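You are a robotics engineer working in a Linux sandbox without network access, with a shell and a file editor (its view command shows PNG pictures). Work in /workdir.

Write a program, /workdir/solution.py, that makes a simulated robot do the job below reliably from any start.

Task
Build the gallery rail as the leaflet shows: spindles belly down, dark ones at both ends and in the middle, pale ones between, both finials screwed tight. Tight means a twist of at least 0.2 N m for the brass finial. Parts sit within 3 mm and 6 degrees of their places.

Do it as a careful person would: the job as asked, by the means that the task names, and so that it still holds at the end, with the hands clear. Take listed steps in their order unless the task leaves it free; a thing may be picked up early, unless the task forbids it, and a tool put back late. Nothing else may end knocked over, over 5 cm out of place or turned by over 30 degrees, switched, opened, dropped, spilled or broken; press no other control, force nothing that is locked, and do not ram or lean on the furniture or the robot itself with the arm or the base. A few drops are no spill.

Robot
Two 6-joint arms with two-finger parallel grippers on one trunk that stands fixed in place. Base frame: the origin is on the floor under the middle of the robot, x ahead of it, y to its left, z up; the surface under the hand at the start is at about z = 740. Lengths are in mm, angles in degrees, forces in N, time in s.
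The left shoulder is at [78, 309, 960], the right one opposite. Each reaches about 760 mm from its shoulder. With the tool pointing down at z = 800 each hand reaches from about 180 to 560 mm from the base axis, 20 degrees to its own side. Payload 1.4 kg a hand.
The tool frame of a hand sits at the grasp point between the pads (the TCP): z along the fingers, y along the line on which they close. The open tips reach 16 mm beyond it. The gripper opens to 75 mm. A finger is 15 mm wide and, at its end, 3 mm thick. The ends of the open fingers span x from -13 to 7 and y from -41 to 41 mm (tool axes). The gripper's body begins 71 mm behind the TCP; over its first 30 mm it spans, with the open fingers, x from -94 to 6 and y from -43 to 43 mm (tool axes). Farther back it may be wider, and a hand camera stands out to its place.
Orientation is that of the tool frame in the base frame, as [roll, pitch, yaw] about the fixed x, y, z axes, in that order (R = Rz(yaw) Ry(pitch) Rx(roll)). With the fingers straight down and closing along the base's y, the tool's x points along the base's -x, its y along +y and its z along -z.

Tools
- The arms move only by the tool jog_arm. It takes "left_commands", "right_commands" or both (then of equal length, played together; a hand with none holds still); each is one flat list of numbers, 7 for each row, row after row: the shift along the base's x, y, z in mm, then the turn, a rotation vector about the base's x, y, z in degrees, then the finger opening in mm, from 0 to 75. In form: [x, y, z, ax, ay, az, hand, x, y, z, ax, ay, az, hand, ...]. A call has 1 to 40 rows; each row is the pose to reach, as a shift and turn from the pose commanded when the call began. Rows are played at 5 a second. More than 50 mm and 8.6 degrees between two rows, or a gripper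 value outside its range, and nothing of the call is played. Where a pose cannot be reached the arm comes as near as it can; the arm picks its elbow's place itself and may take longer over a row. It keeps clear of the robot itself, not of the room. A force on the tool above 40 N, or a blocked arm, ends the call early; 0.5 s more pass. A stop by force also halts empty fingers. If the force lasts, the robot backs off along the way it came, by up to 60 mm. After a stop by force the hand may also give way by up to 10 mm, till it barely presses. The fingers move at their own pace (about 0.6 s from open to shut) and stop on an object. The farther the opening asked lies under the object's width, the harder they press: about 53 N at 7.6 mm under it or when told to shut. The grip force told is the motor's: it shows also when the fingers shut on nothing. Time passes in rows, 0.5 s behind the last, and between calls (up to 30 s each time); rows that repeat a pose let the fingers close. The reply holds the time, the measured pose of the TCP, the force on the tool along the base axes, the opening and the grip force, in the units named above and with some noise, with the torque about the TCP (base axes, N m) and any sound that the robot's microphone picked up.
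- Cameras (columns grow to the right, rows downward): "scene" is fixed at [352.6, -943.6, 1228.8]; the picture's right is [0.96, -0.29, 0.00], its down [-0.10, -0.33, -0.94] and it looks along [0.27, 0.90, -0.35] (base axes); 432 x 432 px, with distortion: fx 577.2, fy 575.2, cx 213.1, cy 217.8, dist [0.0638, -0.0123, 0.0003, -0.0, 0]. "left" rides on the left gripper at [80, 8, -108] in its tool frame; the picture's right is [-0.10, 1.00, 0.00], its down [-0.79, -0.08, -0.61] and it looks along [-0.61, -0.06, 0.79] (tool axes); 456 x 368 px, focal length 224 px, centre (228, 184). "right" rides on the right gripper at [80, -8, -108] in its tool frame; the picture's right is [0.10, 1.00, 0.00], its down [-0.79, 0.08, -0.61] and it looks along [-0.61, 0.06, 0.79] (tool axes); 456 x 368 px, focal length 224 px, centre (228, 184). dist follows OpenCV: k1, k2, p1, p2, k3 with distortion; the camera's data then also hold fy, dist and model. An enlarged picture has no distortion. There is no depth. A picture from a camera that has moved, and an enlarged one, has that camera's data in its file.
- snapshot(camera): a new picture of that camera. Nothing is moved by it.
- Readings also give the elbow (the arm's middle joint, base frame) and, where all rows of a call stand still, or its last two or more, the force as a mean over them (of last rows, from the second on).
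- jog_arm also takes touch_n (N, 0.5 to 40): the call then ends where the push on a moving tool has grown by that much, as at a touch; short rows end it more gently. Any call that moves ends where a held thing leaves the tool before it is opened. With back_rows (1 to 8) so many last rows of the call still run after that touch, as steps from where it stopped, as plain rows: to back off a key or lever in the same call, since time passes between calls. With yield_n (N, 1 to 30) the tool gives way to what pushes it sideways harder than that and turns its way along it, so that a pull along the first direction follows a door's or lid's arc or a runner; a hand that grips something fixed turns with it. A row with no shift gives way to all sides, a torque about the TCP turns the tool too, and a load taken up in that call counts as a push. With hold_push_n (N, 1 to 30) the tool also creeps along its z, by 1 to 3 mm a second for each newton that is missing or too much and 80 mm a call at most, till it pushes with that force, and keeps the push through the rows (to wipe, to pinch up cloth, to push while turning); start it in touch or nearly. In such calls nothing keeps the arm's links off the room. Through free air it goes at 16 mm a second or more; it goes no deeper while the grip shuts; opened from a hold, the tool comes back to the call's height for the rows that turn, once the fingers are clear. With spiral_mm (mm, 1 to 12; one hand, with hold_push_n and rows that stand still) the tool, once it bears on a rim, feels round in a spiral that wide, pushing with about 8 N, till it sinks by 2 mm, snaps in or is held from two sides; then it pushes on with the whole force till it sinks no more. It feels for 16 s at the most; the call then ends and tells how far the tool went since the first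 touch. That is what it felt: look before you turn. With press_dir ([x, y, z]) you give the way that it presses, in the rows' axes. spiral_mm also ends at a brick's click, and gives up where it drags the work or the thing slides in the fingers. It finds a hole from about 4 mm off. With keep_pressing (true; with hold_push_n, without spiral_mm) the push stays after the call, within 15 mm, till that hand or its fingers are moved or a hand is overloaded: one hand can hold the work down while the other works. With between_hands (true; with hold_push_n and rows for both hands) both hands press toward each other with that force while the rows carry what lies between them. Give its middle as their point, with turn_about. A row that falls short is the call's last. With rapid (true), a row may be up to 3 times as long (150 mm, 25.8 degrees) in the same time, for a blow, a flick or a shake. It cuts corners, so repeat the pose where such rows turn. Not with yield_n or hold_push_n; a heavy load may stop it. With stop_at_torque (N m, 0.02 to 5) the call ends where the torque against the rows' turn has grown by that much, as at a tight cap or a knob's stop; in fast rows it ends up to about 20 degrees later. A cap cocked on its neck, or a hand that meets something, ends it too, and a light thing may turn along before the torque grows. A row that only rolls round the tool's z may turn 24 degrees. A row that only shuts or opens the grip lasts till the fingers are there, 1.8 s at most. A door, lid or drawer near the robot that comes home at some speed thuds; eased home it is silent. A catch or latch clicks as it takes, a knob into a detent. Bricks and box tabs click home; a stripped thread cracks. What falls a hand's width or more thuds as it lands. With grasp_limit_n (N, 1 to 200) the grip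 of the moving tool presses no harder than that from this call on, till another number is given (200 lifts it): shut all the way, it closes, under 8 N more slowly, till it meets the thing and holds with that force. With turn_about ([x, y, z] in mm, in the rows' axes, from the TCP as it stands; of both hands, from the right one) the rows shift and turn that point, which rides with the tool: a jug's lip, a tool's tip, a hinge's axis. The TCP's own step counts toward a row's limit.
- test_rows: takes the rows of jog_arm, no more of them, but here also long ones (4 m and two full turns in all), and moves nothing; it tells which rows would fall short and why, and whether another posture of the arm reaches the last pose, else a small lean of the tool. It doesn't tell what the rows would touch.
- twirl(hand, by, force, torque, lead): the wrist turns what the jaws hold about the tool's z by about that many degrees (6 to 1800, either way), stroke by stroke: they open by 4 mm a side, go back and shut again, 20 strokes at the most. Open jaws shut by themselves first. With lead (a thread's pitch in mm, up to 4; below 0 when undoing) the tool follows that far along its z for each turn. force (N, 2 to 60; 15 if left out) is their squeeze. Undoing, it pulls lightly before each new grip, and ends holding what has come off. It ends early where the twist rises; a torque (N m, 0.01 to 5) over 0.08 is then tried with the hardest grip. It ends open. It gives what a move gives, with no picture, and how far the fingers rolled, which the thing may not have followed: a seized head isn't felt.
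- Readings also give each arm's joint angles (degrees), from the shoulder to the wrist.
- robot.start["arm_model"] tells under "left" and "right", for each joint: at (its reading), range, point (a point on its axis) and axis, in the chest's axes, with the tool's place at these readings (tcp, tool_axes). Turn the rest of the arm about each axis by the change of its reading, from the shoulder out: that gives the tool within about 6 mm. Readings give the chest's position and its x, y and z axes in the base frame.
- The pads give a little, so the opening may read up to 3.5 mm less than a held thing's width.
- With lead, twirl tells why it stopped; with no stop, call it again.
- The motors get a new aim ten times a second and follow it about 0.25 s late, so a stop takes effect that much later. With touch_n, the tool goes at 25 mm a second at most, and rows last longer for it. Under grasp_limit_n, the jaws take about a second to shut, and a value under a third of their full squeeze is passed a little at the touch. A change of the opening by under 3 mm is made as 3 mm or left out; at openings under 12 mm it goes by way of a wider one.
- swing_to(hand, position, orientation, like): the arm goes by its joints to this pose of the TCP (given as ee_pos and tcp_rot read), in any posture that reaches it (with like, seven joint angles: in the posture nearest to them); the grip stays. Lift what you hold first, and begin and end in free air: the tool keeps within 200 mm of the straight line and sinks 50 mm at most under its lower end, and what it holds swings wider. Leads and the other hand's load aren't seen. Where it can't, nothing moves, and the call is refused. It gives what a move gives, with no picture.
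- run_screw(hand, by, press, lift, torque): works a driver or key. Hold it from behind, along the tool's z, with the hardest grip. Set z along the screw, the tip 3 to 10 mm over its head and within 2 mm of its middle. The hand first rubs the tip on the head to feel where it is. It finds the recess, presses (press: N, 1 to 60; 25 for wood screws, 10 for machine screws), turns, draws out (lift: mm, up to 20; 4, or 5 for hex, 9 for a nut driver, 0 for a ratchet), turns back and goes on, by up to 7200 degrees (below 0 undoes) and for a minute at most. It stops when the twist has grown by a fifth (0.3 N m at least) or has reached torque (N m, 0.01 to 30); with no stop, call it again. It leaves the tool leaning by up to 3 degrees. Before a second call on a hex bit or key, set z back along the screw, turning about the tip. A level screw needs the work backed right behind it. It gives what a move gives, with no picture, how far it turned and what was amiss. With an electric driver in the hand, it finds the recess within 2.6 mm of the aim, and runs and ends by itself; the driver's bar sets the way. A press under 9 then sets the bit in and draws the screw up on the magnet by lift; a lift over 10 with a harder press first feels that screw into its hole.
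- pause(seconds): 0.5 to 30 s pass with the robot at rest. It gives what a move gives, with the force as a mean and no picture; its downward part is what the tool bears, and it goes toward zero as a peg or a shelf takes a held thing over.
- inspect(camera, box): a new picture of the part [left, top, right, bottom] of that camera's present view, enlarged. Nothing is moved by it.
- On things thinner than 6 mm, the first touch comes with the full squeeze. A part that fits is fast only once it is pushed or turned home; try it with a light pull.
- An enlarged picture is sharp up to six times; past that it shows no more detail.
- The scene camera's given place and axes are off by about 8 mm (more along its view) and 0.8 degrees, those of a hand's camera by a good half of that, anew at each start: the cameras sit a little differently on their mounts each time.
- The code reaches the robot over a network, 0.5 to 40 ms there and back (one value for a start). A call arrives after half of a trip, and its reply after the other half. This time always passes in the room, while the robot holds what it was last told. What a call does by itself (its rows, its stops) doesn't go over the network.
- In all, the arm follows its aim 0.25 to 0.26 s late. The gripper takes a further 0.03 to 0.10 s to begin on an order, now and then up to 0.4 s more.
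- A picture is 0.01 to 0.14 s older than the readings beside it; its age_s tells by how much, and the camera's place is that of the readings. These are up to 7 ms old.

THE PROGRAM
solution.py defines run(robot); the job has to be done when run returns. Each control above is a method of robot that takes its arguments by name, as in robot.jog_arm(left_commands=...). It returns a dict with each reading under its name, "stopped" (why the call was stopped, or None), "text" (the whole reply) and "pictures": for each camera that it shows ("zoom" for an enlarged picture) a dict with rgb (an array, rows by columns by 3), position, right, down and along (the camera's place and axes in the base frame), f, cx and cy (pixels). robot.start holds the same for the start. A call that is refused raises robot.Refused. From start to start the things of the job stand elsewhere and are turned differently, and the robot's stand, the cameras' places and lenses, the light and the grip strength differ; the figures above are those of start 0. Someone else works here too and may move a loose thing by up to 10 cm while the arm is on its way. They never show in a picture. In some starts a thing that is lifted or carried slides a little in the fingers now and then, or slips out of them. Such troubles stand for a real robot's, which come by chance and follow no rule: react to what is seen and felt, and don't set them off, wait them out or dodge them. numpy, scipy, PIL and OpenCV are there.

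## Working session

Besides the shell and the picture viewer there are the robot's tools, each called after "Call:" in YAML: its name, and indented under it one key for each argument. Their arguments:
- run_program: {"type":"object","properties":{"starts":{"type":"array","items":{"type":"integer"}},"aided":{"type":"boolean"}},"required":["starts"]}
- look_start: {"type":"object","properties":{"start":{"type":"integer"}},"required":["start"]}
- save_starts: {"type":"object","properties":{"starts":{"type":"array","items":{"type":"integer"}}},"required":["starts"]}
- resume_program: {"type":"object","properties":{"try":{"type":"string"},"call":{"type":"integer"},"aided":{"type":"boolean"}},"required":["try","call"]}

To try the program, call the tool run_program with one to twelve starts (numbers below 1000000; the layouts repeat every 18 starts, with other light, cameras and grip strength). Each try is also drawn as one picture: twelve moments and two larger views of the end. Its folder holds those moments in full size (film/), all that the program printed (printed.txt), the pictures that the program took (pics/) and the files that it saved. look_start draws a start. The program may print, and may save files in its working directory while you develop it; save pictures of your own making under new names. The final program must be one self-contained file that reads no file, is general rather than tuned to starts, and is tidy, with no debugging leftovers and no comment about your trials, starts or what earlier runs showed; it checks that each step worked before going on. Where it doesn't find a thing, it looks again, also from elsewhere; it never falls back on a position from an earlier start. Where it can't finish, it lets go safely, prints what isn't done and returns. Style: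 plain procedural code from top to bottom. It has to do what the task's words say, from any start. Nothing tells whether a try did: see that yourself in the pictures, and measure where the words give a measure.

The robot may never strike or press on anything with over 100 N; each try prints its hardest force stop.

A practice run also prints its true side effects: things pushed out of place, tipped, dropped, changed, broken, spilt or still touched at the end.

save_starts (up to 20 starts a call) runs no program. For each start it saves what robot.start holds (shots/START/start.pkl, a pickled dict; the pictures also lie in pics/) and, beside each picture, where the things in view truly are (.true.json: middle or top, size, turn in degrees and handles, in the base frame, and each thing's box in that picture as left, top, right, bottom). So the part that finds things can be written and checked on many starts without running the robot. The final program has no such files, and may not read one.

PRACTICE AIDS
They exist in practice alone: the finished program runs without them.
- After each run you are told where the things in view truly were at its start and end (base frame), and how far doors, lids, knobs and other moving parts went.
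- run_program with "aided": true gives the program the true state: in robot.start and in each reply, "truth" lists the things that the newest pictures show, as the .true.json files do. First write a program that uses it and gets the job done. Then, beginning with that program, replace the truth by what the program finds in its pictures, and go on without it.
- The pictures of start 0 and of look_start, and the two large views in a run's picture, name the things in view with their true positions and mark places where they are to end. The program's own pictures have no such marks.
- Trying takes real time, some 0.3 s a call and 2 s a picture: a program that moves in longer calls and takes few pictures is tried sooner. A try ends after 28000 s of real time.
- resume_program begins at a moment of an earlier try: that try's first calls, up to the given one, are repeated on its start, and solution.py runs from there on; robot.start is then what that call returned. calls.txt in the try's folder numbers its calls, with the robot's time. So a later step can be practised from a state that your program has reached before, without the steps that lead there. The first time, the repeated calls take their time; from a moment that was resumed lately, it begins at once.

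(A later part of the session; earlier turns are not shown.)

```bash
cd /workdir && cat src/20_edges.py src/30_motion.py
```

```text
# ---------------------------------------------------------------- outlines and edge fitting

def project(view, points):
    """Pixel places of points, and their depths."""
    local = (points - view["camera"][0]) @ view["camera"][1]
    depth = np.maximum(local[..., 2:], 1.0)
    return local[..., :2] / depth * view["f"] + view["centre"], depth[..., 0]


def on_plane(view, pixels, height):
    """Where the rays through these pixels meet a level plane."""
    rays = np.c_[(pixels - view["centre"]) / view["f"], np.ones(len(pixels))] @ view["camera"][1].T
    return view["camera"][0] + rays * ((height - view["camera"][0][2]) / np.minimum(rays[:, 2], -1e-3))[:, None]


def sample(image, pixels):
    """Bilinear values of an image at pixel places; zero outside it."""
    flat = pixels.reshape(-1, 2).astype(np.float32)
    grid = np.pad(flat, ((0, -len(flat) % 256 or 256), (0, 0))).reshape(-1, 256, 2)
    values = cv2.remap(image, grid, None, cv2.INTER_LINEAR)
    return values.reshape(-1, *image.shape[2:])[:len(flat)].reshape(*pixels.shape[:-1], *image.shape[2:])


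def finger_corners(gap, side):
    return np.array([[x, side * (gap / 2 + y), z] for z, thick, reach in FINGER
                     for x, y in ((6, 0), (6, thick), (-reach, 0), (-reach, 0.6 * thick))])


def free_mask(view):
    """1 where the picture isn't covered by the gripper itself, or by the other one if that is beside it."""
    if "free" not in view:
        mask = np.ones(view["rgb"].shape[:2], np.uint8)
        for tool, opening in [(view["tool"], view["gap"])] + view.get("beside", []):
            pieces = [np.array(list(itertools.product((-94, 9), (-64, 64), (-130, -61))), float)]
            for side in (-1, 1):
                corners = finger_corners(opening, side)
                pieces += [corners[i:i + 8] for i in range(0, len(corners) - 4, 4)]
            for piece in pieces:
                pixels = project(view, tool[0] + piece @ tool[1].T)[0]
                cv2.fillConvexPoly(mask, cv2.convexHull(np.clip(pixels, -9000, 9000).round().astype(np.int32)), 0)
        grow = 2 * int(1 + view["f"] / 250) + 1
        view["free"] = cv2.erode(mask, np.ones((grow, grow), np.uint8), borderValue=0).astype(np.float32)
    return view["free"]


def edge_tensor(view, blur):
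    """Products of the colour gradients (xx, xy, yy), weighing hue more than shade."""
    if ("edges", blur) not in view:
        log = np.log(cv2.GaussianBlur(view["rgb"].astype(np.float32), (0, 0), blur) + 20)
        colour = np.dstack([1.6 * (log[..., 0] - log[..., 2]), 2 * (log[..., 0] - log[..., 1]), log.mean(2)])
        dx, dy = (cv2.Scharr(colour, -1, *way, scale=(blur + 0.5) / 32) for way in ((1, 0), (0, 1)))
        view["edges", blur] = np.dstack([(dx * dx).sum(2), (dx * dy).sum(2), (dy * dy).sum(2)])
    return view["edges", blur]


def edge_response(view, blur, pixels, normals):
    """The strength of the edge across each normal, and how much (0 to 1) it looks like an outline."""
    xx, xy, yy = np.moveaxis(sample(edge_tensor(view, blur), pixels), -1, 0)
    nx, ny = normals[..., 0], normals[..., 1]
    across = np.maximum(xx * nx * nx + 2 * xy * nx * ny + yy * ny * ny, 0)
    return np.sqrt(across), across / (across + 5 * np.maximum(xx + yy - across, 0) + 0.03 ** 2)


def turned_outline(kind, eye):
    """Points and tangents of a turned part's outline, seen from eye; all in the part's own frame."""
    profile = np.array(PROFILE[kind], float)
    closed = np.vstack([[profile[0, 0], 0], profile, [profile[-1, 0], 0]])
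    away, toward = np.hypot(eye[0], eye[1]) + 1e-6, np.arctan2(eye[1], eye[0])
    dh, dr = np.diff(closed, axis=0).T
    grazing = (closed[:-1, 1] * dh + dr * (eye[2] - closed[:-1, 0])) / (away * np.maximum(dh, 1e-6))
    angles = np.arccos(np.clip(grazing, -1, 1))
    rows = []
    for i, (h, r) in enumerate(closed[:-1]):
        if abs(grazing[i]) < 1:
            count = max(1, int(np.hypot(dh[i], dr[i]) / 1.2))
            rows += [(h + t * dh[i], r + t * dr[i], angles[i], dh[i], dr[i], 0) for t in (np.arange(count) + 0.5) / count]
        if i and dh[i - 1] * dr[i] < dh[i] * dr[i - 1]:
            count = int(abs(angles[i] - angles[i - 1]) * r / 0.8 + 0.5)
            rows += [(h, r, angles[i - 1] + (k + 0.5) / count * (angles[i] - angles[i - 1]), 0, 0, 1) for k in range(count)]
    h, r, angle, up, out, around = np.tile(np.array(rows), (2, 1)).T
    angle = toward + angle * np.repeat([1, -1], len(rows))
    cos, sin = np.cos(angle), np.sin(angle)
    points = np.c_[r * cos, r * sin, h]
    tangents = unit(np.c_[out * cos - around * sin, out * sin + around * cos, up])
    seen = ~hidden_by_turned(kind, points, eye, -0.12)
    return points[seen], tangents[seen]


def hidden_by_turned(kind, points, eye, grow):
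    """Whether a turned part, grown by some mm, lies between points and the eye (in the part's frame)."""
    heights, radii = np.array(PROFILE[kind], float).T
    rays = unit(eye - points)
    nearest = np.clip(-(points[:, :2] * rays[:, :2]).sum(1) / ((rays[:, :2] ** 2).sum(1) + 1e-9), 0, 300)
    steps = np.maximum(nearest[:, None] + np.arange(-30, 40, 1.5), 0.7)
    path = points[:, None] + steps[..., None] * rays[:, None]
    radius = np.interp(path[..., 2], heights + 1e-6 * np.arange(len(heights)), radii + grow, -1, -1)
    return (np.hypot(path[..., 0], path[..., 1]) < radius).any(1)


def board_outline(kind, eye):
    """Points and tangents of a board's top edges, its upright corners and the rims of its holes."""
    length, width, height = BOARD[kind]
    corners = np.array([[1, 1, 0], [-1, 1, 0], [-1, -1, 0], [1, -1, 0]]) * [length / 2, width / 2, 0]
    lines, facing = [], []
    for a, b in zip(corners, np.roll(corners, -1, 0)):
        lines.append((a + height * UP, b + height * UP))
        facing.append((eye - a) @ unit(a + b) > 0)
    lines += [(a, a + height * UP) for i, a in enumerate(corners) if facing[i] != facing[i - 1]]
    points, tangents = [], []
    for a, b in lines:
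        size = np.linalg.norm(b - a)
        count = int(size / (4 if size > 100 else 2))
        points.append(a + np.outer((np.arange(count) + 0.5) / count, b - a))
        tangents.append(np.tile(unit(b - a), (count, 1)))
    angle = np.linspace(0, 2 * np.pi, 20, endpoint=False)
    for place, radius in HOLES[kind]:
        points.append(np.c_[place + radius * np.cos(angle), radius * np.sin(angle), np.full(20, height)])
        tangents.append(np.c_[-np.sin(angle), np.cos(angle), np.zeros(20)])
    return np.vstack(points), np.vstack(tangents)


def fingertip_outline(side):
    """Points and tangents along the end of a fully open finger, in the tool's frame."""
    corners = np.array([[5, 44.1, -6], [5, 40.3, 15.5], [5, 38.0, 15.5], [5, 36.6, 10]]) * [1, side, 1]
    lines = [(a, b, (np.arange(n) + 1) / (n + 1)) for a, b, n in zip(corners, corners[1:], (24, 7, 6))]
    return (np.vstack([a + np.outer(t, b - a) for a, b, t in lines]),
            np.vstack([np.tile(unit(b - a), (len(t), 1)) for a, b, t in lines]))


def hidden_by(kind, pose, points, eye):
    """Whether a part at a pose lies between points and the eye."""
    points, eye = (points - pose[0]) @ pose[1], (eye - pose[0]) @ pose[1]
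    if kind in PROFILE:
        return hidden_by_turned(kind, points, eye, 1.0)
    length, width, height = BOARD[kind]
    ends = [(np.array(corner) - points) / (eye - points + 1e-9)
            for corner in ([-length / 2 - 1, -width / 2 - 1, 0], [length / 2 + 1, width / 2 + 1, height])]
    enter, leave = np.minimum(*ends).max(1), np.maximum(*ends).min(1)
    return (enter < leave) & (leave > 0.01) & (enter < 1)


def visible_outline(view, kind, pose, others):
    """The outline's points that the view shows, and the outline's normals there in the picture."""
    eye = view["camera"][0]
    if kind in (-1, 1):
        points, tangents = fingertip_outline(kind)
    else:
        points, tangents = (turned_outline if kind in PROFILE else board_outline)(kind, (eye - pose[0]) @ pose[1])
    points, tangents = pose[0] + points @ pose[1].T, tangents @ pose[1].T
    pixels, depth = project(view, points)
    seen = (depth > 20) & ((sample(free_mask(view), pixels) > 0.9) | (kind in (-1, 1)))
    for other, other_pose in others:
        if seen.any():
            seen[seen] = ~hidden_by(other, other_pose, points[seen], eye)
    along = unit(project(view, points + 0.1 * tangents)[0] - pixels)
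    return points[seen], np.c_[along[:, 1], -along[:, 0]][seen]


def slide(direction, spread, search=0):
    """A freedom of a fitted part: a shift, with its expected size and the range that is searched."""
    return {"shift": np.asarray(direction, float), "axis": ZERO, "about": ZERO, "spread": spread, "search": search}


def swivel(axis, about, spread, search=0):
    """A freedom of a fitted part: a turn about a point."""
    return {"shift": ZERO, "axis": np.asarray(axis, float), "about": about, "spread": spread, "search": search}


def displaced(pose, freedoms, amounts):
    for freedom, amount in zip(freedoms[::-1], amounts[::-1]):
        rotation = turn(freedom["axis"] * amount)
        pose = compose((freedom["shift"] * amount + freedom["about"] - rotation @ freedom["about"], rotation), pose)
    return pose


def motions(points, freedoms, amounts):
    """How each point moves for one unit of each freedom."""
    shift = sum(f["shift"] * a for f, a in zip(freedoms, amounts))
    return np.array([f["shift"] + np.radians(np.cross(f["axis"], points - f["about"] - shift)) for f in freedoms])


def search_outline(views, kind, pose, freedoms, others):
    """The amounts of the freedoms, out of a grid, at which the outline lies best on edges."""
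    none = np.zeros(len(freedoms))
    parts = [(view, *visible_outline(view, kind, pose, others)) for view in views]
    parts = [(view, points[::1 + len(points) // 150], normals[::1 + len(points) // 150])
             for view, points, normals in parts if len(points) > 3]
    if not parts:
        return none
    rates = np.max([np.linalg.norm(project(view, points + motions(points, freedoms, none))[0]
                                   - project(view, points)[0], axis=2).mean(1) for view, points, _ in parts], axis=0)
    ranges = np.array([f["search"] for f in freedoms], float)
    step = 2.5
    while np.prod(2 * np.ceil(ranges * rates / step) + 1) > 6000:
        step *= 1.2
    grid = np.array(list(itertools.product(*[np.linspace(-r, r, 2 * int(np.ceil(r * rate / step)) + 1)
                                             for r, rate in zip(ranges, rates)])))
    score = 0
    for view, points, normals in parts:
        pixels = project(view, points + np.tensordot(grid, motions(points, freedoms, none), 1))[0]
        score = score + edge_response(view, max(1.5, round(step / 2)), pixels, normals)[1].sum(1)
    return grid[np.argmax(score * (1 - 0.04 * ((grid / (ranges + 1e-9)) ** 2).sum(1)))]


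def edge_offsets(view, pixels, normals, reach):
    """For each outline point the way to the best edge along its normal, and that edge's quality."""
    offsets = np.arange(-reach, reach + 0.1, 0.5)
    strength, quality = edge_response(view, 1.0, pixels[:, None] + offsets[:, None] * normals[:, None], normals[:, None])
    peak = (strength[:, 1:-1] >= strength[:, :-2]) & (strength[:, 1:-1] > strength[:, 2:])
    merit = peak * (quality * np.sqrt(strength) * np.exp(-0.5 * (offsets / (0.7 * reach)) ** 2))[:, 1:-1]
    rows, best = np.arange(len(pixels)), merit.argmax(1) + 1
    low, mid, high = (strength[rows, np.clip(best + k, 0, len(offsets) - 1)] for k in (-2, 0, 2))
    between = np.clip(0.5 * (low - high) / np.minimum(low - 2 * mid + high, -1e-9), -0.5, 0.5)
    return offsets[best] + between, quality[rows, best] * (merit.max(1) > 0)


def fit_outline(views, kind, pose, freedoms, others=()):
    """Fits a part to the views' edges. Gives its pose, the share of its outline found, and the points found."""
    amounts = search_outline(views, kind, pose, freedoms, others)
    prior = np.diag([f["spread"] ** -2.0 for f in freedoms])
    found = total = 0
    for reach in (7, 5, 4, 3, 3, 2.5, 2.5):
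        normal, right, found, total = prior.copy(), -prior @ amounts, 0, 0
        for view in views:
            points, normals = visible_outline(view, kind, displaced(pose, freedoms, amounts), others)
            if len(points):
                pixels = project(view, points)[0]
                offsets, quality = edge_offsets(view, pixels, normals, reach)
                rates = ((project(view, points + 0.01 * motions(points, freedoms, amounts))[0] - pixels) * normals).sum(2) * 100
                weights = quality / (1 + (offsets / (0.3 * reach)) ** 2) ** 2
                normal += (rates * weights) @ rates.T
                right += (rates * weights) @ offsets
                found, total = found + ((quality > 0.4) & (np.abs(offsets) < 1.5)).sum(), total + len(points)
        amounts = amounts + np.linalg.solve(normal, right)
    return displaced(pose, freedoms, amounts), found / max(total, 1), found


# ---------------------------------------------------------------- moving and looking

def note(job, reply):
    """Keeps a reply's readings, and follows how far each arm lags in the backlash of its first joint."""
    before = {hand: read_joints(job, hand)[0] for hand in HANDS}
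    job["reading"].update(reply)
    for hand in HANDS:
        job["lag"][hand] = np.clip(job["lag"][hand] + before[hand] - read_joints(job, hand)[0], -BASE_PLAY, BASE_PLAY)
    return reply


def read_pose(job, hand):
    return (np.array(job["reading"][hand + "_ee_pos"], float),
            Rotation.from_euler("xyz", job["reading"][hand + "_tcp_rot"], degrees=True).as_matrix())


def read_joints(job, hand, pose=None):
    rough = np.array(job["reading"][hand + "_joint angles"], float)[JOINTS]
    return solve_joints(job["arm"][hand], pose or read_pose(job, hand), rough)[0]


def link_joints(job, hand, pose=None):
    return read_joints(job, hand, pose) + np.eye(6)[0] * job["lag"][hand]


def here(job, hand):
    """The tool's true pose."""
    return true_tool(job["arm"][hand], link_joints(job, hand))


def gap(job, hand):
    return job["reading"][hand + "_finger_gap"]


def play(job, paths, **options):
    """Plays equally long lists of motor poses, one for each moving hand. Tells why it was stopped."""
    for first in range(0, len(next(iter(paths.values()))), 40):
        rows = {}
        for hand, path in paths.items():
            p, rotation = job["command"][hand]
            rows[hand + "_commands"] = [float(x) for pose in path[first:first + 40] for x in
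                                        (*(pose[0] - p), *turn_vector(pose[1] @ rotation.T), job["opening"][hand])]
        reply = note(job, job["robot"].jog_arm(**rows, **options))
        stopped = reply["stopped"] or ("out of reach" if "out of reach" in reply["text"] else None)
        for hand, path in paths.items():
            job["command"][hand] = read_pose(job, hand) if stopped else path[first:first + 40][-1]
        if stopped:
            return stopped
    return None


def motor_pose(job, hand, pose):
    arm = job["arm"][hand]
    return forward(arm, joints_for(arm, pose, read_joints(job, hand))[0])[0]


def line(job, starts, ends, step):
    """Straight paths for the hands between motor poses; the tools turn as their joints would take them."""
    joints = {hand: [solve_joints(job["arm"][hand], pose, read_joints(job, hand))[0] for pose in (starts[hand], ends[hand])]
              for hand in ends}
    count = int(np.ceil(max(max(np.linalg.norm(ends[hand][0] - starts[hand][0]) / step for hand in ends), 1)))
    while True:
        paths = {}
        for hand, (a, b) in joints.items():
            whole = turn_vector(ends[hand][1] @ starts[hand][1].T)
            wide = np.linalg.norm(whole) > 60 or abs(b[5] - a[5]) > 90
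            paths[hand] = [(starts[hand][0] + t * (ends[hand][0] - starts[hand][0]),
                            forward(job["arm"][hand], a + t * (b - a))[0][1] if wide else turn(whole * t) @ starts[hand][1])
                           for t in np.arange(1, count + 1) / count]
        turns = [np.linalg.norm(turn_vector(b[1] @ a[1].T))
                 for hand, path in paths.items() for a, b in zip([starts[hand]] + path, path)]
        if max(turns) < min(8, 2 + step / 4) or count > 150:
            return paths
        count += 1 + count // 8


def raised(job, hand, path):
    """A path of motor poses with those raised at which the hand or its load would hang too low."""
    arm, q, rows = job["arm"][hand], read_joints(job, hand), []
    for pose in path:
        q = solve_joints(arm, pose, q)[0]
        tool = true_tool(arm, q)
        rows.append(shifted(pose, above(tool, job["load"].get(hand))[0] - tool[0]))
    return rows


def move(job, poses, step=35, hold=0, high=False, **options):
    """Takes the tools in straight lines to true poses, by some mm a row. Tells why it was stopped."""
    paths = line(job, job["command"], {hand: motor_pose(job, hand, pose) for hand, pose in poses.items()}, step)
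    if high:
        paths = {hand: raised(job, hand, path[:-1]) + path[-1:] for hand, path in paths.items()}
    return play(job, {hand: path + path[-1:] * hold for hand, path in paths.items()}, **options)


def travel(job, poses, step=35, high=False):
    """A move through free air; what is left of the way after a stop or a lost aim is made up."""
    for _ in range(3):
        stopped = move(job, poses, step, 1, high)
        check_loads(job)
        if stopped and "force" in stopped:
            raise Trouble("the arm met something on its way")
        astray = [hand for hand in poses if np.linalg.norm(read_pose(job, hand)[0] - job["command"][hand][0]) > 16
                  or np.linalg.norm(turn_vector(read_pose(job, hand)[1] @ job["command"][hand][1].T)) > 3.5]
        if not stopped and not astray:
            return
        for hand in astray:
            job["command"][hand] = read_pose(job, hand)


def check_loads(job):
    for hand, (kind, _) in list(job["load"].items()):
        if gap(job, hand) < GRIP_RADIUS[kind] / 2:
            del job["load"][hand]
            raise Trouble(f"a {kind} slipped out of the {hand} hand")


def fly(job, poses):
    """Takes the tools up, and over all things to poses."""
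    tops = {hand: above(here(job, hand), job["load"].get(hand)) for hand in poses}
    if any(top[0][2] > here(job, hand)[0][2] + 6 for hand, top in tops.items()):
        travel(job, tops, 20)
    travel(job, poses, high=True)


def set_fingers(job, openings, **options):
    job["opening"].update(openings)
    return play(job, {hand: [job["command"][hand]] * 2 for hand in openings}, **options)


def park_pose(hand):
    return np.array([270.0, SIDE[hand] * 440, 1000]), tool_rotation(SIDE[hand] * 15, 0)


def park(job, hands):
    away = [hand for hand in hands if np.linalg.norm(here(job, hand)[0] - park_pose(hand)[0]) > 25]
    if away:
        fly(job, {hand: park_pose(hand) for hand in away})


def place_view(job, view):
    """Sets a view's true camera and tool poses from the arm's errors as they are known now."""
    arm = job["arm"][view["hand"]]
    view["tool"] = true_tool(arm, view["q"])
    view["camera"] = compose(view["tool"], true_mount(arm))
    return view


def look(job, hand, box=None):
    """A view from a hand's camera, of the whole picture or of a box in it."""
    if box is None:
        picture = job["robot"].snapshot(camera=hand)["pictures"][hand]
    else:
        picture = job["robot"].inspect(camera=hand, box=[int(round(x)) for x in box])["pictures"]["zoom"]
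    tool = compose(picture_pose(picture), inverse(job["arm"][hand]["mount"]))
    return place_view(job, {"hand": hand, "rgb": np.asarray(picture["rgb"]), "f": picture["f"], "gap": gap(job, hand),
                            "centre": np.array([picture["cx"], picture["cy"]]) - 0.5, "q": link_joints(job, hand, tool)})


def look_at(job, hand, points, margin):
    """An enlarged view that holds the points with some mm round them."""
    arm = job["arm"][hand]
    size = arm["size"]
    pixels, depth = project(dict(arm, camera=compose(here(job, hand), true_mount(arm))), np.atleast_2d(points))
    room = (margin * arm["f"] / np.maximum(depth, 40))[:, None]
    low, high = np.clip((pixels - room).min(0), 0, size), np.clip((pixels + room).max(0), 0, size)
    span = size * np.clip(((high - low) / size).max(), 1 / 6, 1)
    low = np.clip((low + high - span) / 2, 0, size - span)
    return look(job, hand, [*low, *(low + span)])


def look_wide(job, hand):
    """The two quarters of the picture that the gripper leaves free, each enlarged."""
    width, height = job["arm"][hand]["size"]
    return [look(job, hand, [left, 0, left + width / 2, height / 2]) for left in (0, width / 2)]
```

```bash
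cd /workdir && cat src/50_find.py src/60_plan.py
```

```text
# ---------------------------------------------------------------- finding the parts

def length_of(kind):
    return PROFILE[kind][-1][0]


def radius_of(kind):
    return max(radius for _, radius in PROFILE[kind])


def along_axis(pose, heights):
    return pose[0] + np.multiply.outer(heights, pose[1][:, 2])


def middle_of(thing):
    kind = thing["kind"]
    return along_axis(thing["pose"], length_of(kind) / 2 if kind in PROFILE else BOARD[kind][2])


def upright(pose):
    return pose[1][2, 2] > 0.9


def standing(point):
    return np.array(point, float), np.eye(3)


def lying(kind, middle, angle):
    """The pose of a turned part that lies on the table with its middle at (x, y) and its top toward a heading."""
    rotation = yawed(angle) @ turn([0, 90, 0])
    return np.array([*middle[:2], TABLE + radius_of(kind)]) - rotation[:, 2] * length_of(kind) / 2, rotation


def new_thing(job, kind, colour, pose=None, on=None, done=False):
    """A thing is 'seen' while its pose on the table is known, and moves with what it is 'on'."""
    job["things"].append({"kind": kind, "colour": colour, "pose": pose, "seen": pose is not None, "on": on, "done": done})
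    return job["things"][-1]


def set_pose(job, thing, pose):
    for other in job["things"]:
        if other["on"] is thing:
            other["pose"] = compose(pose, compose(inverse(thing["pose"]), other["pose"]))
    thing.update(pose=pose, seen=True)


def solids(job, *but):
    """(kind, pose) of all that is known to be on the table, save some things."""
    return [(thing["kind"], thing["pose"]) for thing in job["things"]
            if thing["seen"] and (thing["on"] or thing)["seen"] and not any(thing is other for other in but)]


def convex_pieces(kind, pose, grow=0.0):
    """Sets of points whose convex hulls make up a part, grown by some mm."""
    if kind in BOARD:
        length, width, height = BOARD[kind]
        pieces = np.array([list(itertools.product((-1, 1), (-1, 1), (0, 1)))]) * [length / 2 + grow, width / 2 + grow, height + grow]
    else:
        angles = np.linspace(0, 2 * np.pi, 16, endpoint=False)
        rings = np.array([np.c_[(r + grow) * np.cos(angles), (r + grow) * np.sin(angles), np.full(16, h)] for h, r in PROFILE[kind]])
        rings[[0, -1], :, 2] += [[-grow], [grow]]
        pieces = np.concatenate([rings[:-1], rings[1:]], axis=1)
    return pose[0] + pieces @ pose[1].T


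def silhouette(view, parts, grow=0.0):
    """1 where the picture shows one of the parts, given as (kind, pose)."""
    mask = np.zeros(view["rgb"].shape[:2], np.uint8)
    for kind, pose in parts:
        pixels, depth = project(view, convex_pieces(kind, pose, grow))
        if depth.max() > 20 and (pixels.max((0, 1)) > 0).all() and (pixels.min((0, 1)) < mask.shape[::-1]).all():
            for piece in np.clip(pixels * 8, -1e5, 1e5).round().astype(np.int32):
                cv2.fillConvexPoly(mask, cv2.convexHull(piece), 1, shift=3)
    return mask


def unclaimed(view, known):
    """1 where the picture shows neither the gripper nor one of the known things."""
    return free_mask(view) * (1 - silhouette(view, known, 2.5))


def colour_plans(views, colour, heights, known):
    """Plans of the table at some heights: in what share of the views each cell has the colour."""
    cells = np.vstack([np.dstack([*PLAN, np.full(PLAN[0].shape, TABLE + height)]) for height in heights]).astype(np.float32)
    hits, counts = 0, 0.3
    for view in views:
        mask = unclaimed(view, known)
        pixels, depth = project(view, cells)
        both = cv2.remap(np.dstack([colour_map(view, colour) * mask, mask]), pixels.astype(np.float32), None, cv2.INTER_LINEAR)
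        weight = (depth > 40) * np.minimum(1, (350 / depth) ** 2)
        hits, counts = hits + both[..., 0] * weight, counts + both[..., 1] * weight
    return np.split((hits / counts).astype(np.float32), len(heights))


def patch_score(plan, length, width, angle):
    """How well a rectangle of the colour, with little of it round about, fits at each cell of a plan."""
    reach = np.arange(-int(length / 2 / CELL) - 5, int(length / 2 / CELL) + 6) * CELL
    x, y = np.meshgrid(reach, reach, indexing="ij")
    along, across = np.abs(np.tensordot(yawed(-angle)[:2, :2], [x, y], 1))
    outside = np.maximum(along - length / 2, across - width / 2)
    inner, ring = outside < -1, (outside > 6) & (outside < 13)
    return cv2.filter2D(plan, -1, (inner / inner.sum() - 0.7 * ring / ring.sum()).astype(np.float32))


def peaks(scores, count, apart):
    """The best places in a stack of score plans, as (x, y) and the plan's number."""
    best, found = np.max(scores, axis=0), []
    while len(found) < count and best.max() > 0.2:
        i, j = np.unravel_index(best.argmax(), best.shape)
        found.append((np.array([PLAN[0][i, j], PLAN[1][i, j]]), int(np.argmax([score[i, j] for score in scores]))))
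        best[np.hypot(*(PLAN - found[-1][0][:, None, None])) < apart] = 0
    return found


def guess_poses(views, kind, colour, known, count):
    """Poses on the table at which the colours suggest a thing of this kind; each guess is a list of rivals."""
    angles = np.arange(0, 180, 10.0)
    if kind in BOARD:
        length, width, height = BOARD[kind]
        plan, = colour_plans(views, colour, [height], known)
        angles = np.arange(0, 180, 4.0)
        return [[board_pose([*place, angles[i]])]
                for place, i in peaks([patch_score(plan, length, width, a) for a in angles], count, width)]
    length, width = length_of(kind), 1.7 * radius_of(kind)
    plans = colour_plans(views, colour, [radius_of(kind), 0.45 * length, 0.8 * length], known)
    on_end = peaks([np.mean([patch_score(plan, width, width, 0) for plan in plans], axis=0)], count, 25)
    on_side = peaks([patch_score(plans[0], length, width, a) for a in angles], count, 25)
    guesses = [[standing([*place, TABLE])] for place, _ in on_end]
    for place, i in on_side:
        turns = (0, 180) if length > 2 * width else range(0, 360, 45)
        guesses.append([lying(kind, place, angles[i] + more) for more in turns])
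    return guesses


def best_views(views, kind, pose, known, count):
    """The few views that show most of a thing, the nearer the better."""
    points = along_axis(pose, np.linspace(0, length_of(kind), 5)) if kind in PROFILE else on_board(kind, pose, np.linspace(-0.45, 0.45, 7) * BOARD[kind][0])
    merits = []
    for view in views:
        pixels, depth = project(view, points)
        seen = (sample(free_mask(view), pixels) > 0.9) & (depth > 40)
        for other, other_pose in in_the_way([view], points, known) if seen.any() else ():
            seen &= ~hidden_by(other, other_pose, points, view["camera"][0])
        merits.append((seen * view["f"] / depth).mean() * seen.mean())
    return [views[i] for i in np.argsort(merits)[::-1][:count] if merits[i] > 0]


def in_the_way(views, points, known, margin=20):
    """Those of the known things that may hide some of the points."""
    paths = np.vstack([(points[:, None] + np.arange(6, 200, 4)[:, None] * unit(view["camera"][0] - points)[:, None]).reshape(-1, 3)
                       for view in views])
    return [(kind, pose) for kind, pose in known if distance_to(kind, pose, paths).min() < margin]


def distance_to(kind, pose, points):
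    """Roughly how far points lie outside a part."""
    local = (points - pose[0]) @ pose[1]
    if kind in BOARD:
        half = np.array(BOARD[kind]) / 2
        beyond = np.abs(local - half * UP) - half
    else:
        heights, radii = np.array(PROFILE[kind], float).T
        radius = np.interp(local[..., 2], heights + 1e-6 * np.arange(len(heights)), radii)
        beyond = np.stack([np.hypot(local[..., 0], local[..., 1]) - radius, np.abs(local[..., 2] - heights[-1] / 2) - heights[-1] / 2], -1)
    return np.linalg.norm(np.maximum(beyond, 0), axis=-1) + np.minimum(beyond.max(-1), 0)


def core_points(kind, pose):
    """Points inside a turned part's outline, or on a board's top, for telling its colour."""
    if kind in PROFILE:
        return along_axis(pose, np.linspace(0.2, 0.85, 9) * length_of(kind))
    length, width, _ = BOARD[kind]
    return on_board(kind, pose, *(a.ravel() for a in np.meshgrid(np.linspace(-0.47, 0.47, 15) * length, [-0.35 * width, 0.35 * width])))


def colour_match(view, kind, colour, pose, known):
    """How well (0 to 1) the colour fills a thing's silhouette and ends at it."""
    inside, around = silhouette(view, [(kind, pose)]), silhouette(view, [(kind, pose)], 5)
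    doubtful = [(other, other_pose) for other, other_pose in known if colour != "brass" or other == "finial"]
    front = silhouette(view, in_the_way([view], core_points(kind, pose), known, 4), 1.5)
    weight = free_mask(view) * (1 - front) * np.maximum(inside, around * (1 - silhouette(view, doubtful, 2)))
    found = colour_map(view, colour)
    return (weight * inside * found).sum() / ((weight * np.maximum(inside, found)).sum() + 1e-6)


def fit_resting(views, kind, colour, pose, known, search, turning=0):
    """Fits a thing that may have slid and turned on what it rests on. Gives its pose and how well (0 to 1) it fits."""
    fits = []
    freedoms = [slide(way, 2 + search, search) for way in np.eye(3)[:2]]
    if kind in BOARD or not upright(pose):
        freedoms.append(swivel(UP, core_points(kind, pose).mean(0), 2 + turning, turning))
    for view in best_views(views, kind, pose, known, 3):
        others = in_the_way([view], core_points(kind, pose), known)
        fitted, share, found = fit_outline([view], kind, pose, freedoms, others)
        fits.append((fitted, np.sqrt(share) * min(1, found / 30) * colour_match(view, kind, colour, fitted, known)))
        if fits[0][1] < 0.15:
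            break
    if not fits:
        return pose, 0
    return max(fits[:2], key=lambda fit: fit[1])[0], np.mean([fit for _, fit in fits])


def find_things(views, kind, colour, known, count):
    """Up to count things of a kind on the table, apart from the known ones, as (pose, fit), best first."""
    fits = []
    for rivals in guess_poses(views, kind, colour, known, count + 2):
        turning = 5 if kind in BOARD else 24 if len(rivals) > 2 else 10
        fits.append(max((fit_resting(views, kind, colour, pose, known, 6, turning) for pose in rivals), key=lambda fit: fit[1]))
    found = []
    for pose, fit in sorted(fits, key=lambda fit: -fit[1]):
        core = core_points(kind, pose)
        if fit > GOOD_FIT and all(distance_to(*other, core).min() > 2 for other in known + [(kind, p) for p, _ in found]):
            found.append((pose, fit))
    return found[:count]


def slot_pose(kind, pose, along):
    """The pose of a spindle that stands in a board."""
    return standing(on_board(kind, pose, along) - TENON * UP)


def find_in_blocks(job, views, missing):
    """Looks into the blocks' slots for missing spindles of one colour."""
    blocks = [thing for thing in job["things"] if thing["kind"] == "block" and thing["seen"]]
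    slots = [(block, slot_pose("block", block["pose"], along)) for block in blocks for along in BLOCK_SLOTS]
    for block, pose in slots:
        taken = any(distance_to(*other, along_axis(pose, 50)) < 0 for other in solids(job))
        beside = [("spindle", other) for _, other in slots if other is not pose]
        shown = best_views(views, "spindle", pose, beside, 4)
        if missing and shown and not taken:
            colours = [colour_at([view], missing[0]["colour"], along_axis(pose, np.arange(35, 80, 5)))[0].mean() for view in shown]
            if np.median(colours) > 0.6:
                missing.pop().update(pose=pose, seen=True, on=block)


def survey(job, views):
    """Checks the loose things against the views, and searches them for those that aren't where they were."""
    for kind, colour, _ in KIT:
        group = [thing for thing in job["things"] if (thing["kind"], thing["colour"]) == (kind, colour) and not thing["done"]]
        for thing in group:
            if thing["on"]:
                thing.update(seen=False, on=None)
            elif thing["seen"]:
                pose, fit = fit_resting(views, kind, colour, thing["pose"], solids(job, thing), 4, 2)
                set_pose(job, thing, pose if fit > GOOD_FIT else thing["pose"])
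                thing["seen"] = fit > GOOD_FIT
        if kind == "spindle":
            find_in_blocks(job, views, [thing for thing in group if not thing["seen"]])
        missing = [thing for thing in group if not thing["seen"]]
        for thing, (pose, _) in zip(missing, find_things(views, kind, colour, solids(job), len(missing)) if missing else ()):
            set_pose(job, thing, pose)


# ---------------------------------------------------------------- choosing a grip

def cloud(parts):
    """Balls (x, y, z, radius) that stand for the parts, given as (kind, pose)."""
    balls = [np.zeros((0, 4))]
    for kind, pose in parts:
        if kind in BOARD:
            length, width, _ = BOARD[kind]
            along, across = np.meshgrid(np.linspace(-0.5, 0.5, int(length / 6)) * length, np.linspace(-0.5, 0.5, 5) * width)
            balls.append(np.c_[on_board(kind, pose, along.ravel(), across.ravel()), np.zeros(along.size)])
        else:
            heights = np.arange(0.4 * radius_of(kind), length_of(kind) - 2, 3)
            balls.append(np.c_[along_axis(pose, heights), np.interp(heights, *np.transpose(PROFILE[kind]))])
    return np.vstack(balls)


def hand_corners(tool):
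    boxes = [list(itertools.product(*box.T)) for box in HAND_BOXES]
    return tool[0] + np.vstack(boxes) @ tool[1].T


def finger_points(tool, opening):
    return tool[0] + np.vstack([finger_corners(opening, side) for side in (-1, 1)]) @ tool[1].T


def clearance(tool, opening, balls):
    """How far the hand keeps from the balls, and its body from the table."""
    local = (balls[:, :3] - tool[0]) @ tool[1]
    x, y, z = local.T
    heights, thick, reach = np.array(FINGER[::-1]).T
    half = np.interp(z, heights, thick) / 2
    beyond = [np.c_[np.maximum(x - 7, -np.interp(z, heights, reach) - x), np.abs(np.abs(y) - opening / 2 - half) - half,
                    np.maximum(z - 16, heights[0] - z)]]
    beyond += [np.maximum(low - local, local - high) for low, high in HAND_BOXES]
    nearest = (np.linalg.norm(np.maximum(beyond, 0), axis=2) - balls[:, 3]).min(initial=50)
    return min(nearest, hand_corners(tool)[:, 2].min() - TABLE)


def above(tool, load=None):
    """The pose raised till the hand and its load, given as (kind, pose in the tool), are over all things."""
    points = [hand_corners(tool), finger_points(tool, 40)]
    if load:
        points.append(convex_pieces(load[0], compose(tool, load[1])).reshape(-1, 3))
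    return shifted(tool, max(0, CLEAR - np.vstack(points)[:, 2].min()) * UP)


def pitch_of(tool):
    return np.degrees(np.arctan2(-tool[1][2, 0], -tool[1][2, 2]))


def approach(tool, load=None):
    """Where the way down to a grip begins; a hand that leans far forward comes in at a slant."""
    return shifted(above(tool, load), -3.5 * max(0, pitch_of(tool) - 45) * np.cross(tool[1][:, 1], UP))


def pose_cost(job, hand, tool, top, opening, balls):
    """How awkward a tool pose is, with the way down to it from top; infinite if it can't be had."""
    arm = job["arm"][hand]
    if np.linalg.norm((tool[0] - 130 * tool[1][:, 2] - arm["points"][0])[:2]) > 660:
        return np.inf
    slanted = np.linalg.norm((top[0] - tool[0])[:2]) > 3
    free = min(clearance(shifted(tool, t * (top[0] - tool[0])), opening, balls) for t in np.arange(0, 0.9 if slanted else 0.1, 0.2))
    if free < 1.5:
        return np.inf
    q, room = joints_for(arm, tool)
    if room > 2:
        room = min(room, joints_for(arm, top, q)[1])
    if room <= 2:
        return np.inf
    return (max(0, 12 - free) ** 2 + max(0, 12 - room) ** 2) / 8 + abs(pitch_of(tool) - 15) / 10 + abs(q[5]) / 45 + abs(q[4] - 90) / 30


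def opening_for(kind):
    return 2 * GRIP_RADIUS[kind] + 14


def grips(thing):
    """The tool poses that grip a turned part, each with the part's pose in the tool."""
    kind, pose = thing["kind"], thing["pose"]
    axis = pose[1][:, 2]
    if upright(pose):
        rotations = [tool_rotation(yaw, pitch) for yaw in range(-120, 121, 15) for pitch in (0, 15, 25, 35, 43, 50, 57, 63)]
    else:
        rotations = [tool_rotation(heading(way * axis), pitch) for way in (1, -1) for pitch in range(-45, 56, 5)]
    for rotation in rotations:
        tool = along_axis(pose, GRIP_AT[kind]) + 3 * rotation[:, 0], rotation
        tool = shifted(tool, max(0, TABLE + 3 - finger_points(tool, 0)[:, 2].min()) * UP)
        across = unit(np.cross(rotation[:, 1], axis))
        yield tool, compose(inverse(tool), (pose[0], np.c_[across, np.cross(axis, across), axis]))


def spins(point):
    """The poses of a turned part that stands at a point."""
    return [(np.array(point, float), yawed(yaw)) for yaw in range(-180, 180, 15)]


def best_grip(job, hands, thing, goals, allowed=lambda held: True):
    """The least awkward way to take a thing to one of some poses: (cost, hand, tool, pose in the tool, goal), or None."""
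    kind = thing["kind"]
    balls, opening, plans = cloud(solids(job, thing)), opening_for(kind), []
    for hand in hands:
        at_goal = {}
        for tool, held in grips(thing):
            key = tuple(np.round(np.r_[held[0], 20 * held[1][:, 2]]))
            if allowed(held) and key not in at_goal:
                tools = [compose(goal, inverse(held)) for goal in goals]
                costs = [pose_cost(job, hand, pose, above(pose, (kind, held)), opening, balls) if pose[1][2, 2] < -0.2 else np.inf
                         for pose in tools]
                at_goal[key] = min(costs), goals[int(np.argmin(costs))]
            if allowed(held) and at_goal[key][0] < np.inf:
                cost = at_goal[key][0] + pose_cost(job, hand, tool, approach(tool, (kind, held)), opening, balls)
                plans.append((cost, hand, tool, held, at_goal[key][1]))
    return min((plan for plan in plans if plan[0] < np.inf), key=lambda plan: plan[0], default=None)


def watch_pose(job, hand, point, working):
    """A pose from which a hand's camera sees a point from the side, while the other tool is at a working pose."""
    arm, other = job["arm"][hand], job["arm"][OTHER[hand]]
    joints = forward(other, joints_for(other, working)[0])[1]
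    busy = np.vstack([hand_corners(working), working[0], np.linspace(joints[2], joints[4], 6)])
    facing = unit((point - compose(working, other["mount"])[0]) * [1, 1, 0])
    sights, options = point + np.outer([1, 12, 30, 50], UP), []
    for way, distance, slope in itertools.product((25, 40, 55, 70, 85, 100), (280, 340, 420), (0.55, 0.8)):
        rotation = tool_rotation(-SIDE[hand] * way, 65 - np.degrees(np.arctan(slope)))
        forth = yawed(-SIDE[hand] * way)[:, 0]
        eye = point + distance * (slope * UP - forth)
        tool = eye - rotation @ arm["mount"][0], rotation
        apart = np.linalg.norm(np.vstack([hand_corners(tool), tool[0]])[:, None] - busy, axis=2).min()
        if apart > 110 and above(tool)[0][2] < tool[0][2] + 1 and joints_for(arm, tool)[1] > 5:
            hidden = sum(hidden_by(kind, pose, sights, eye).sum() for kind, pose in solids(job) if kind != "rod")
            options.append((hidden + 4 * (forth @ facing) ** 2 + abs(way - 60) / 40 + distance / 300 + slope + 100 / apart, tool))
    if not options:
        raise Trouble(f"the {hand} hand has no place to watch from")
    return min(options, key=lambda option: option[0])[1]
```

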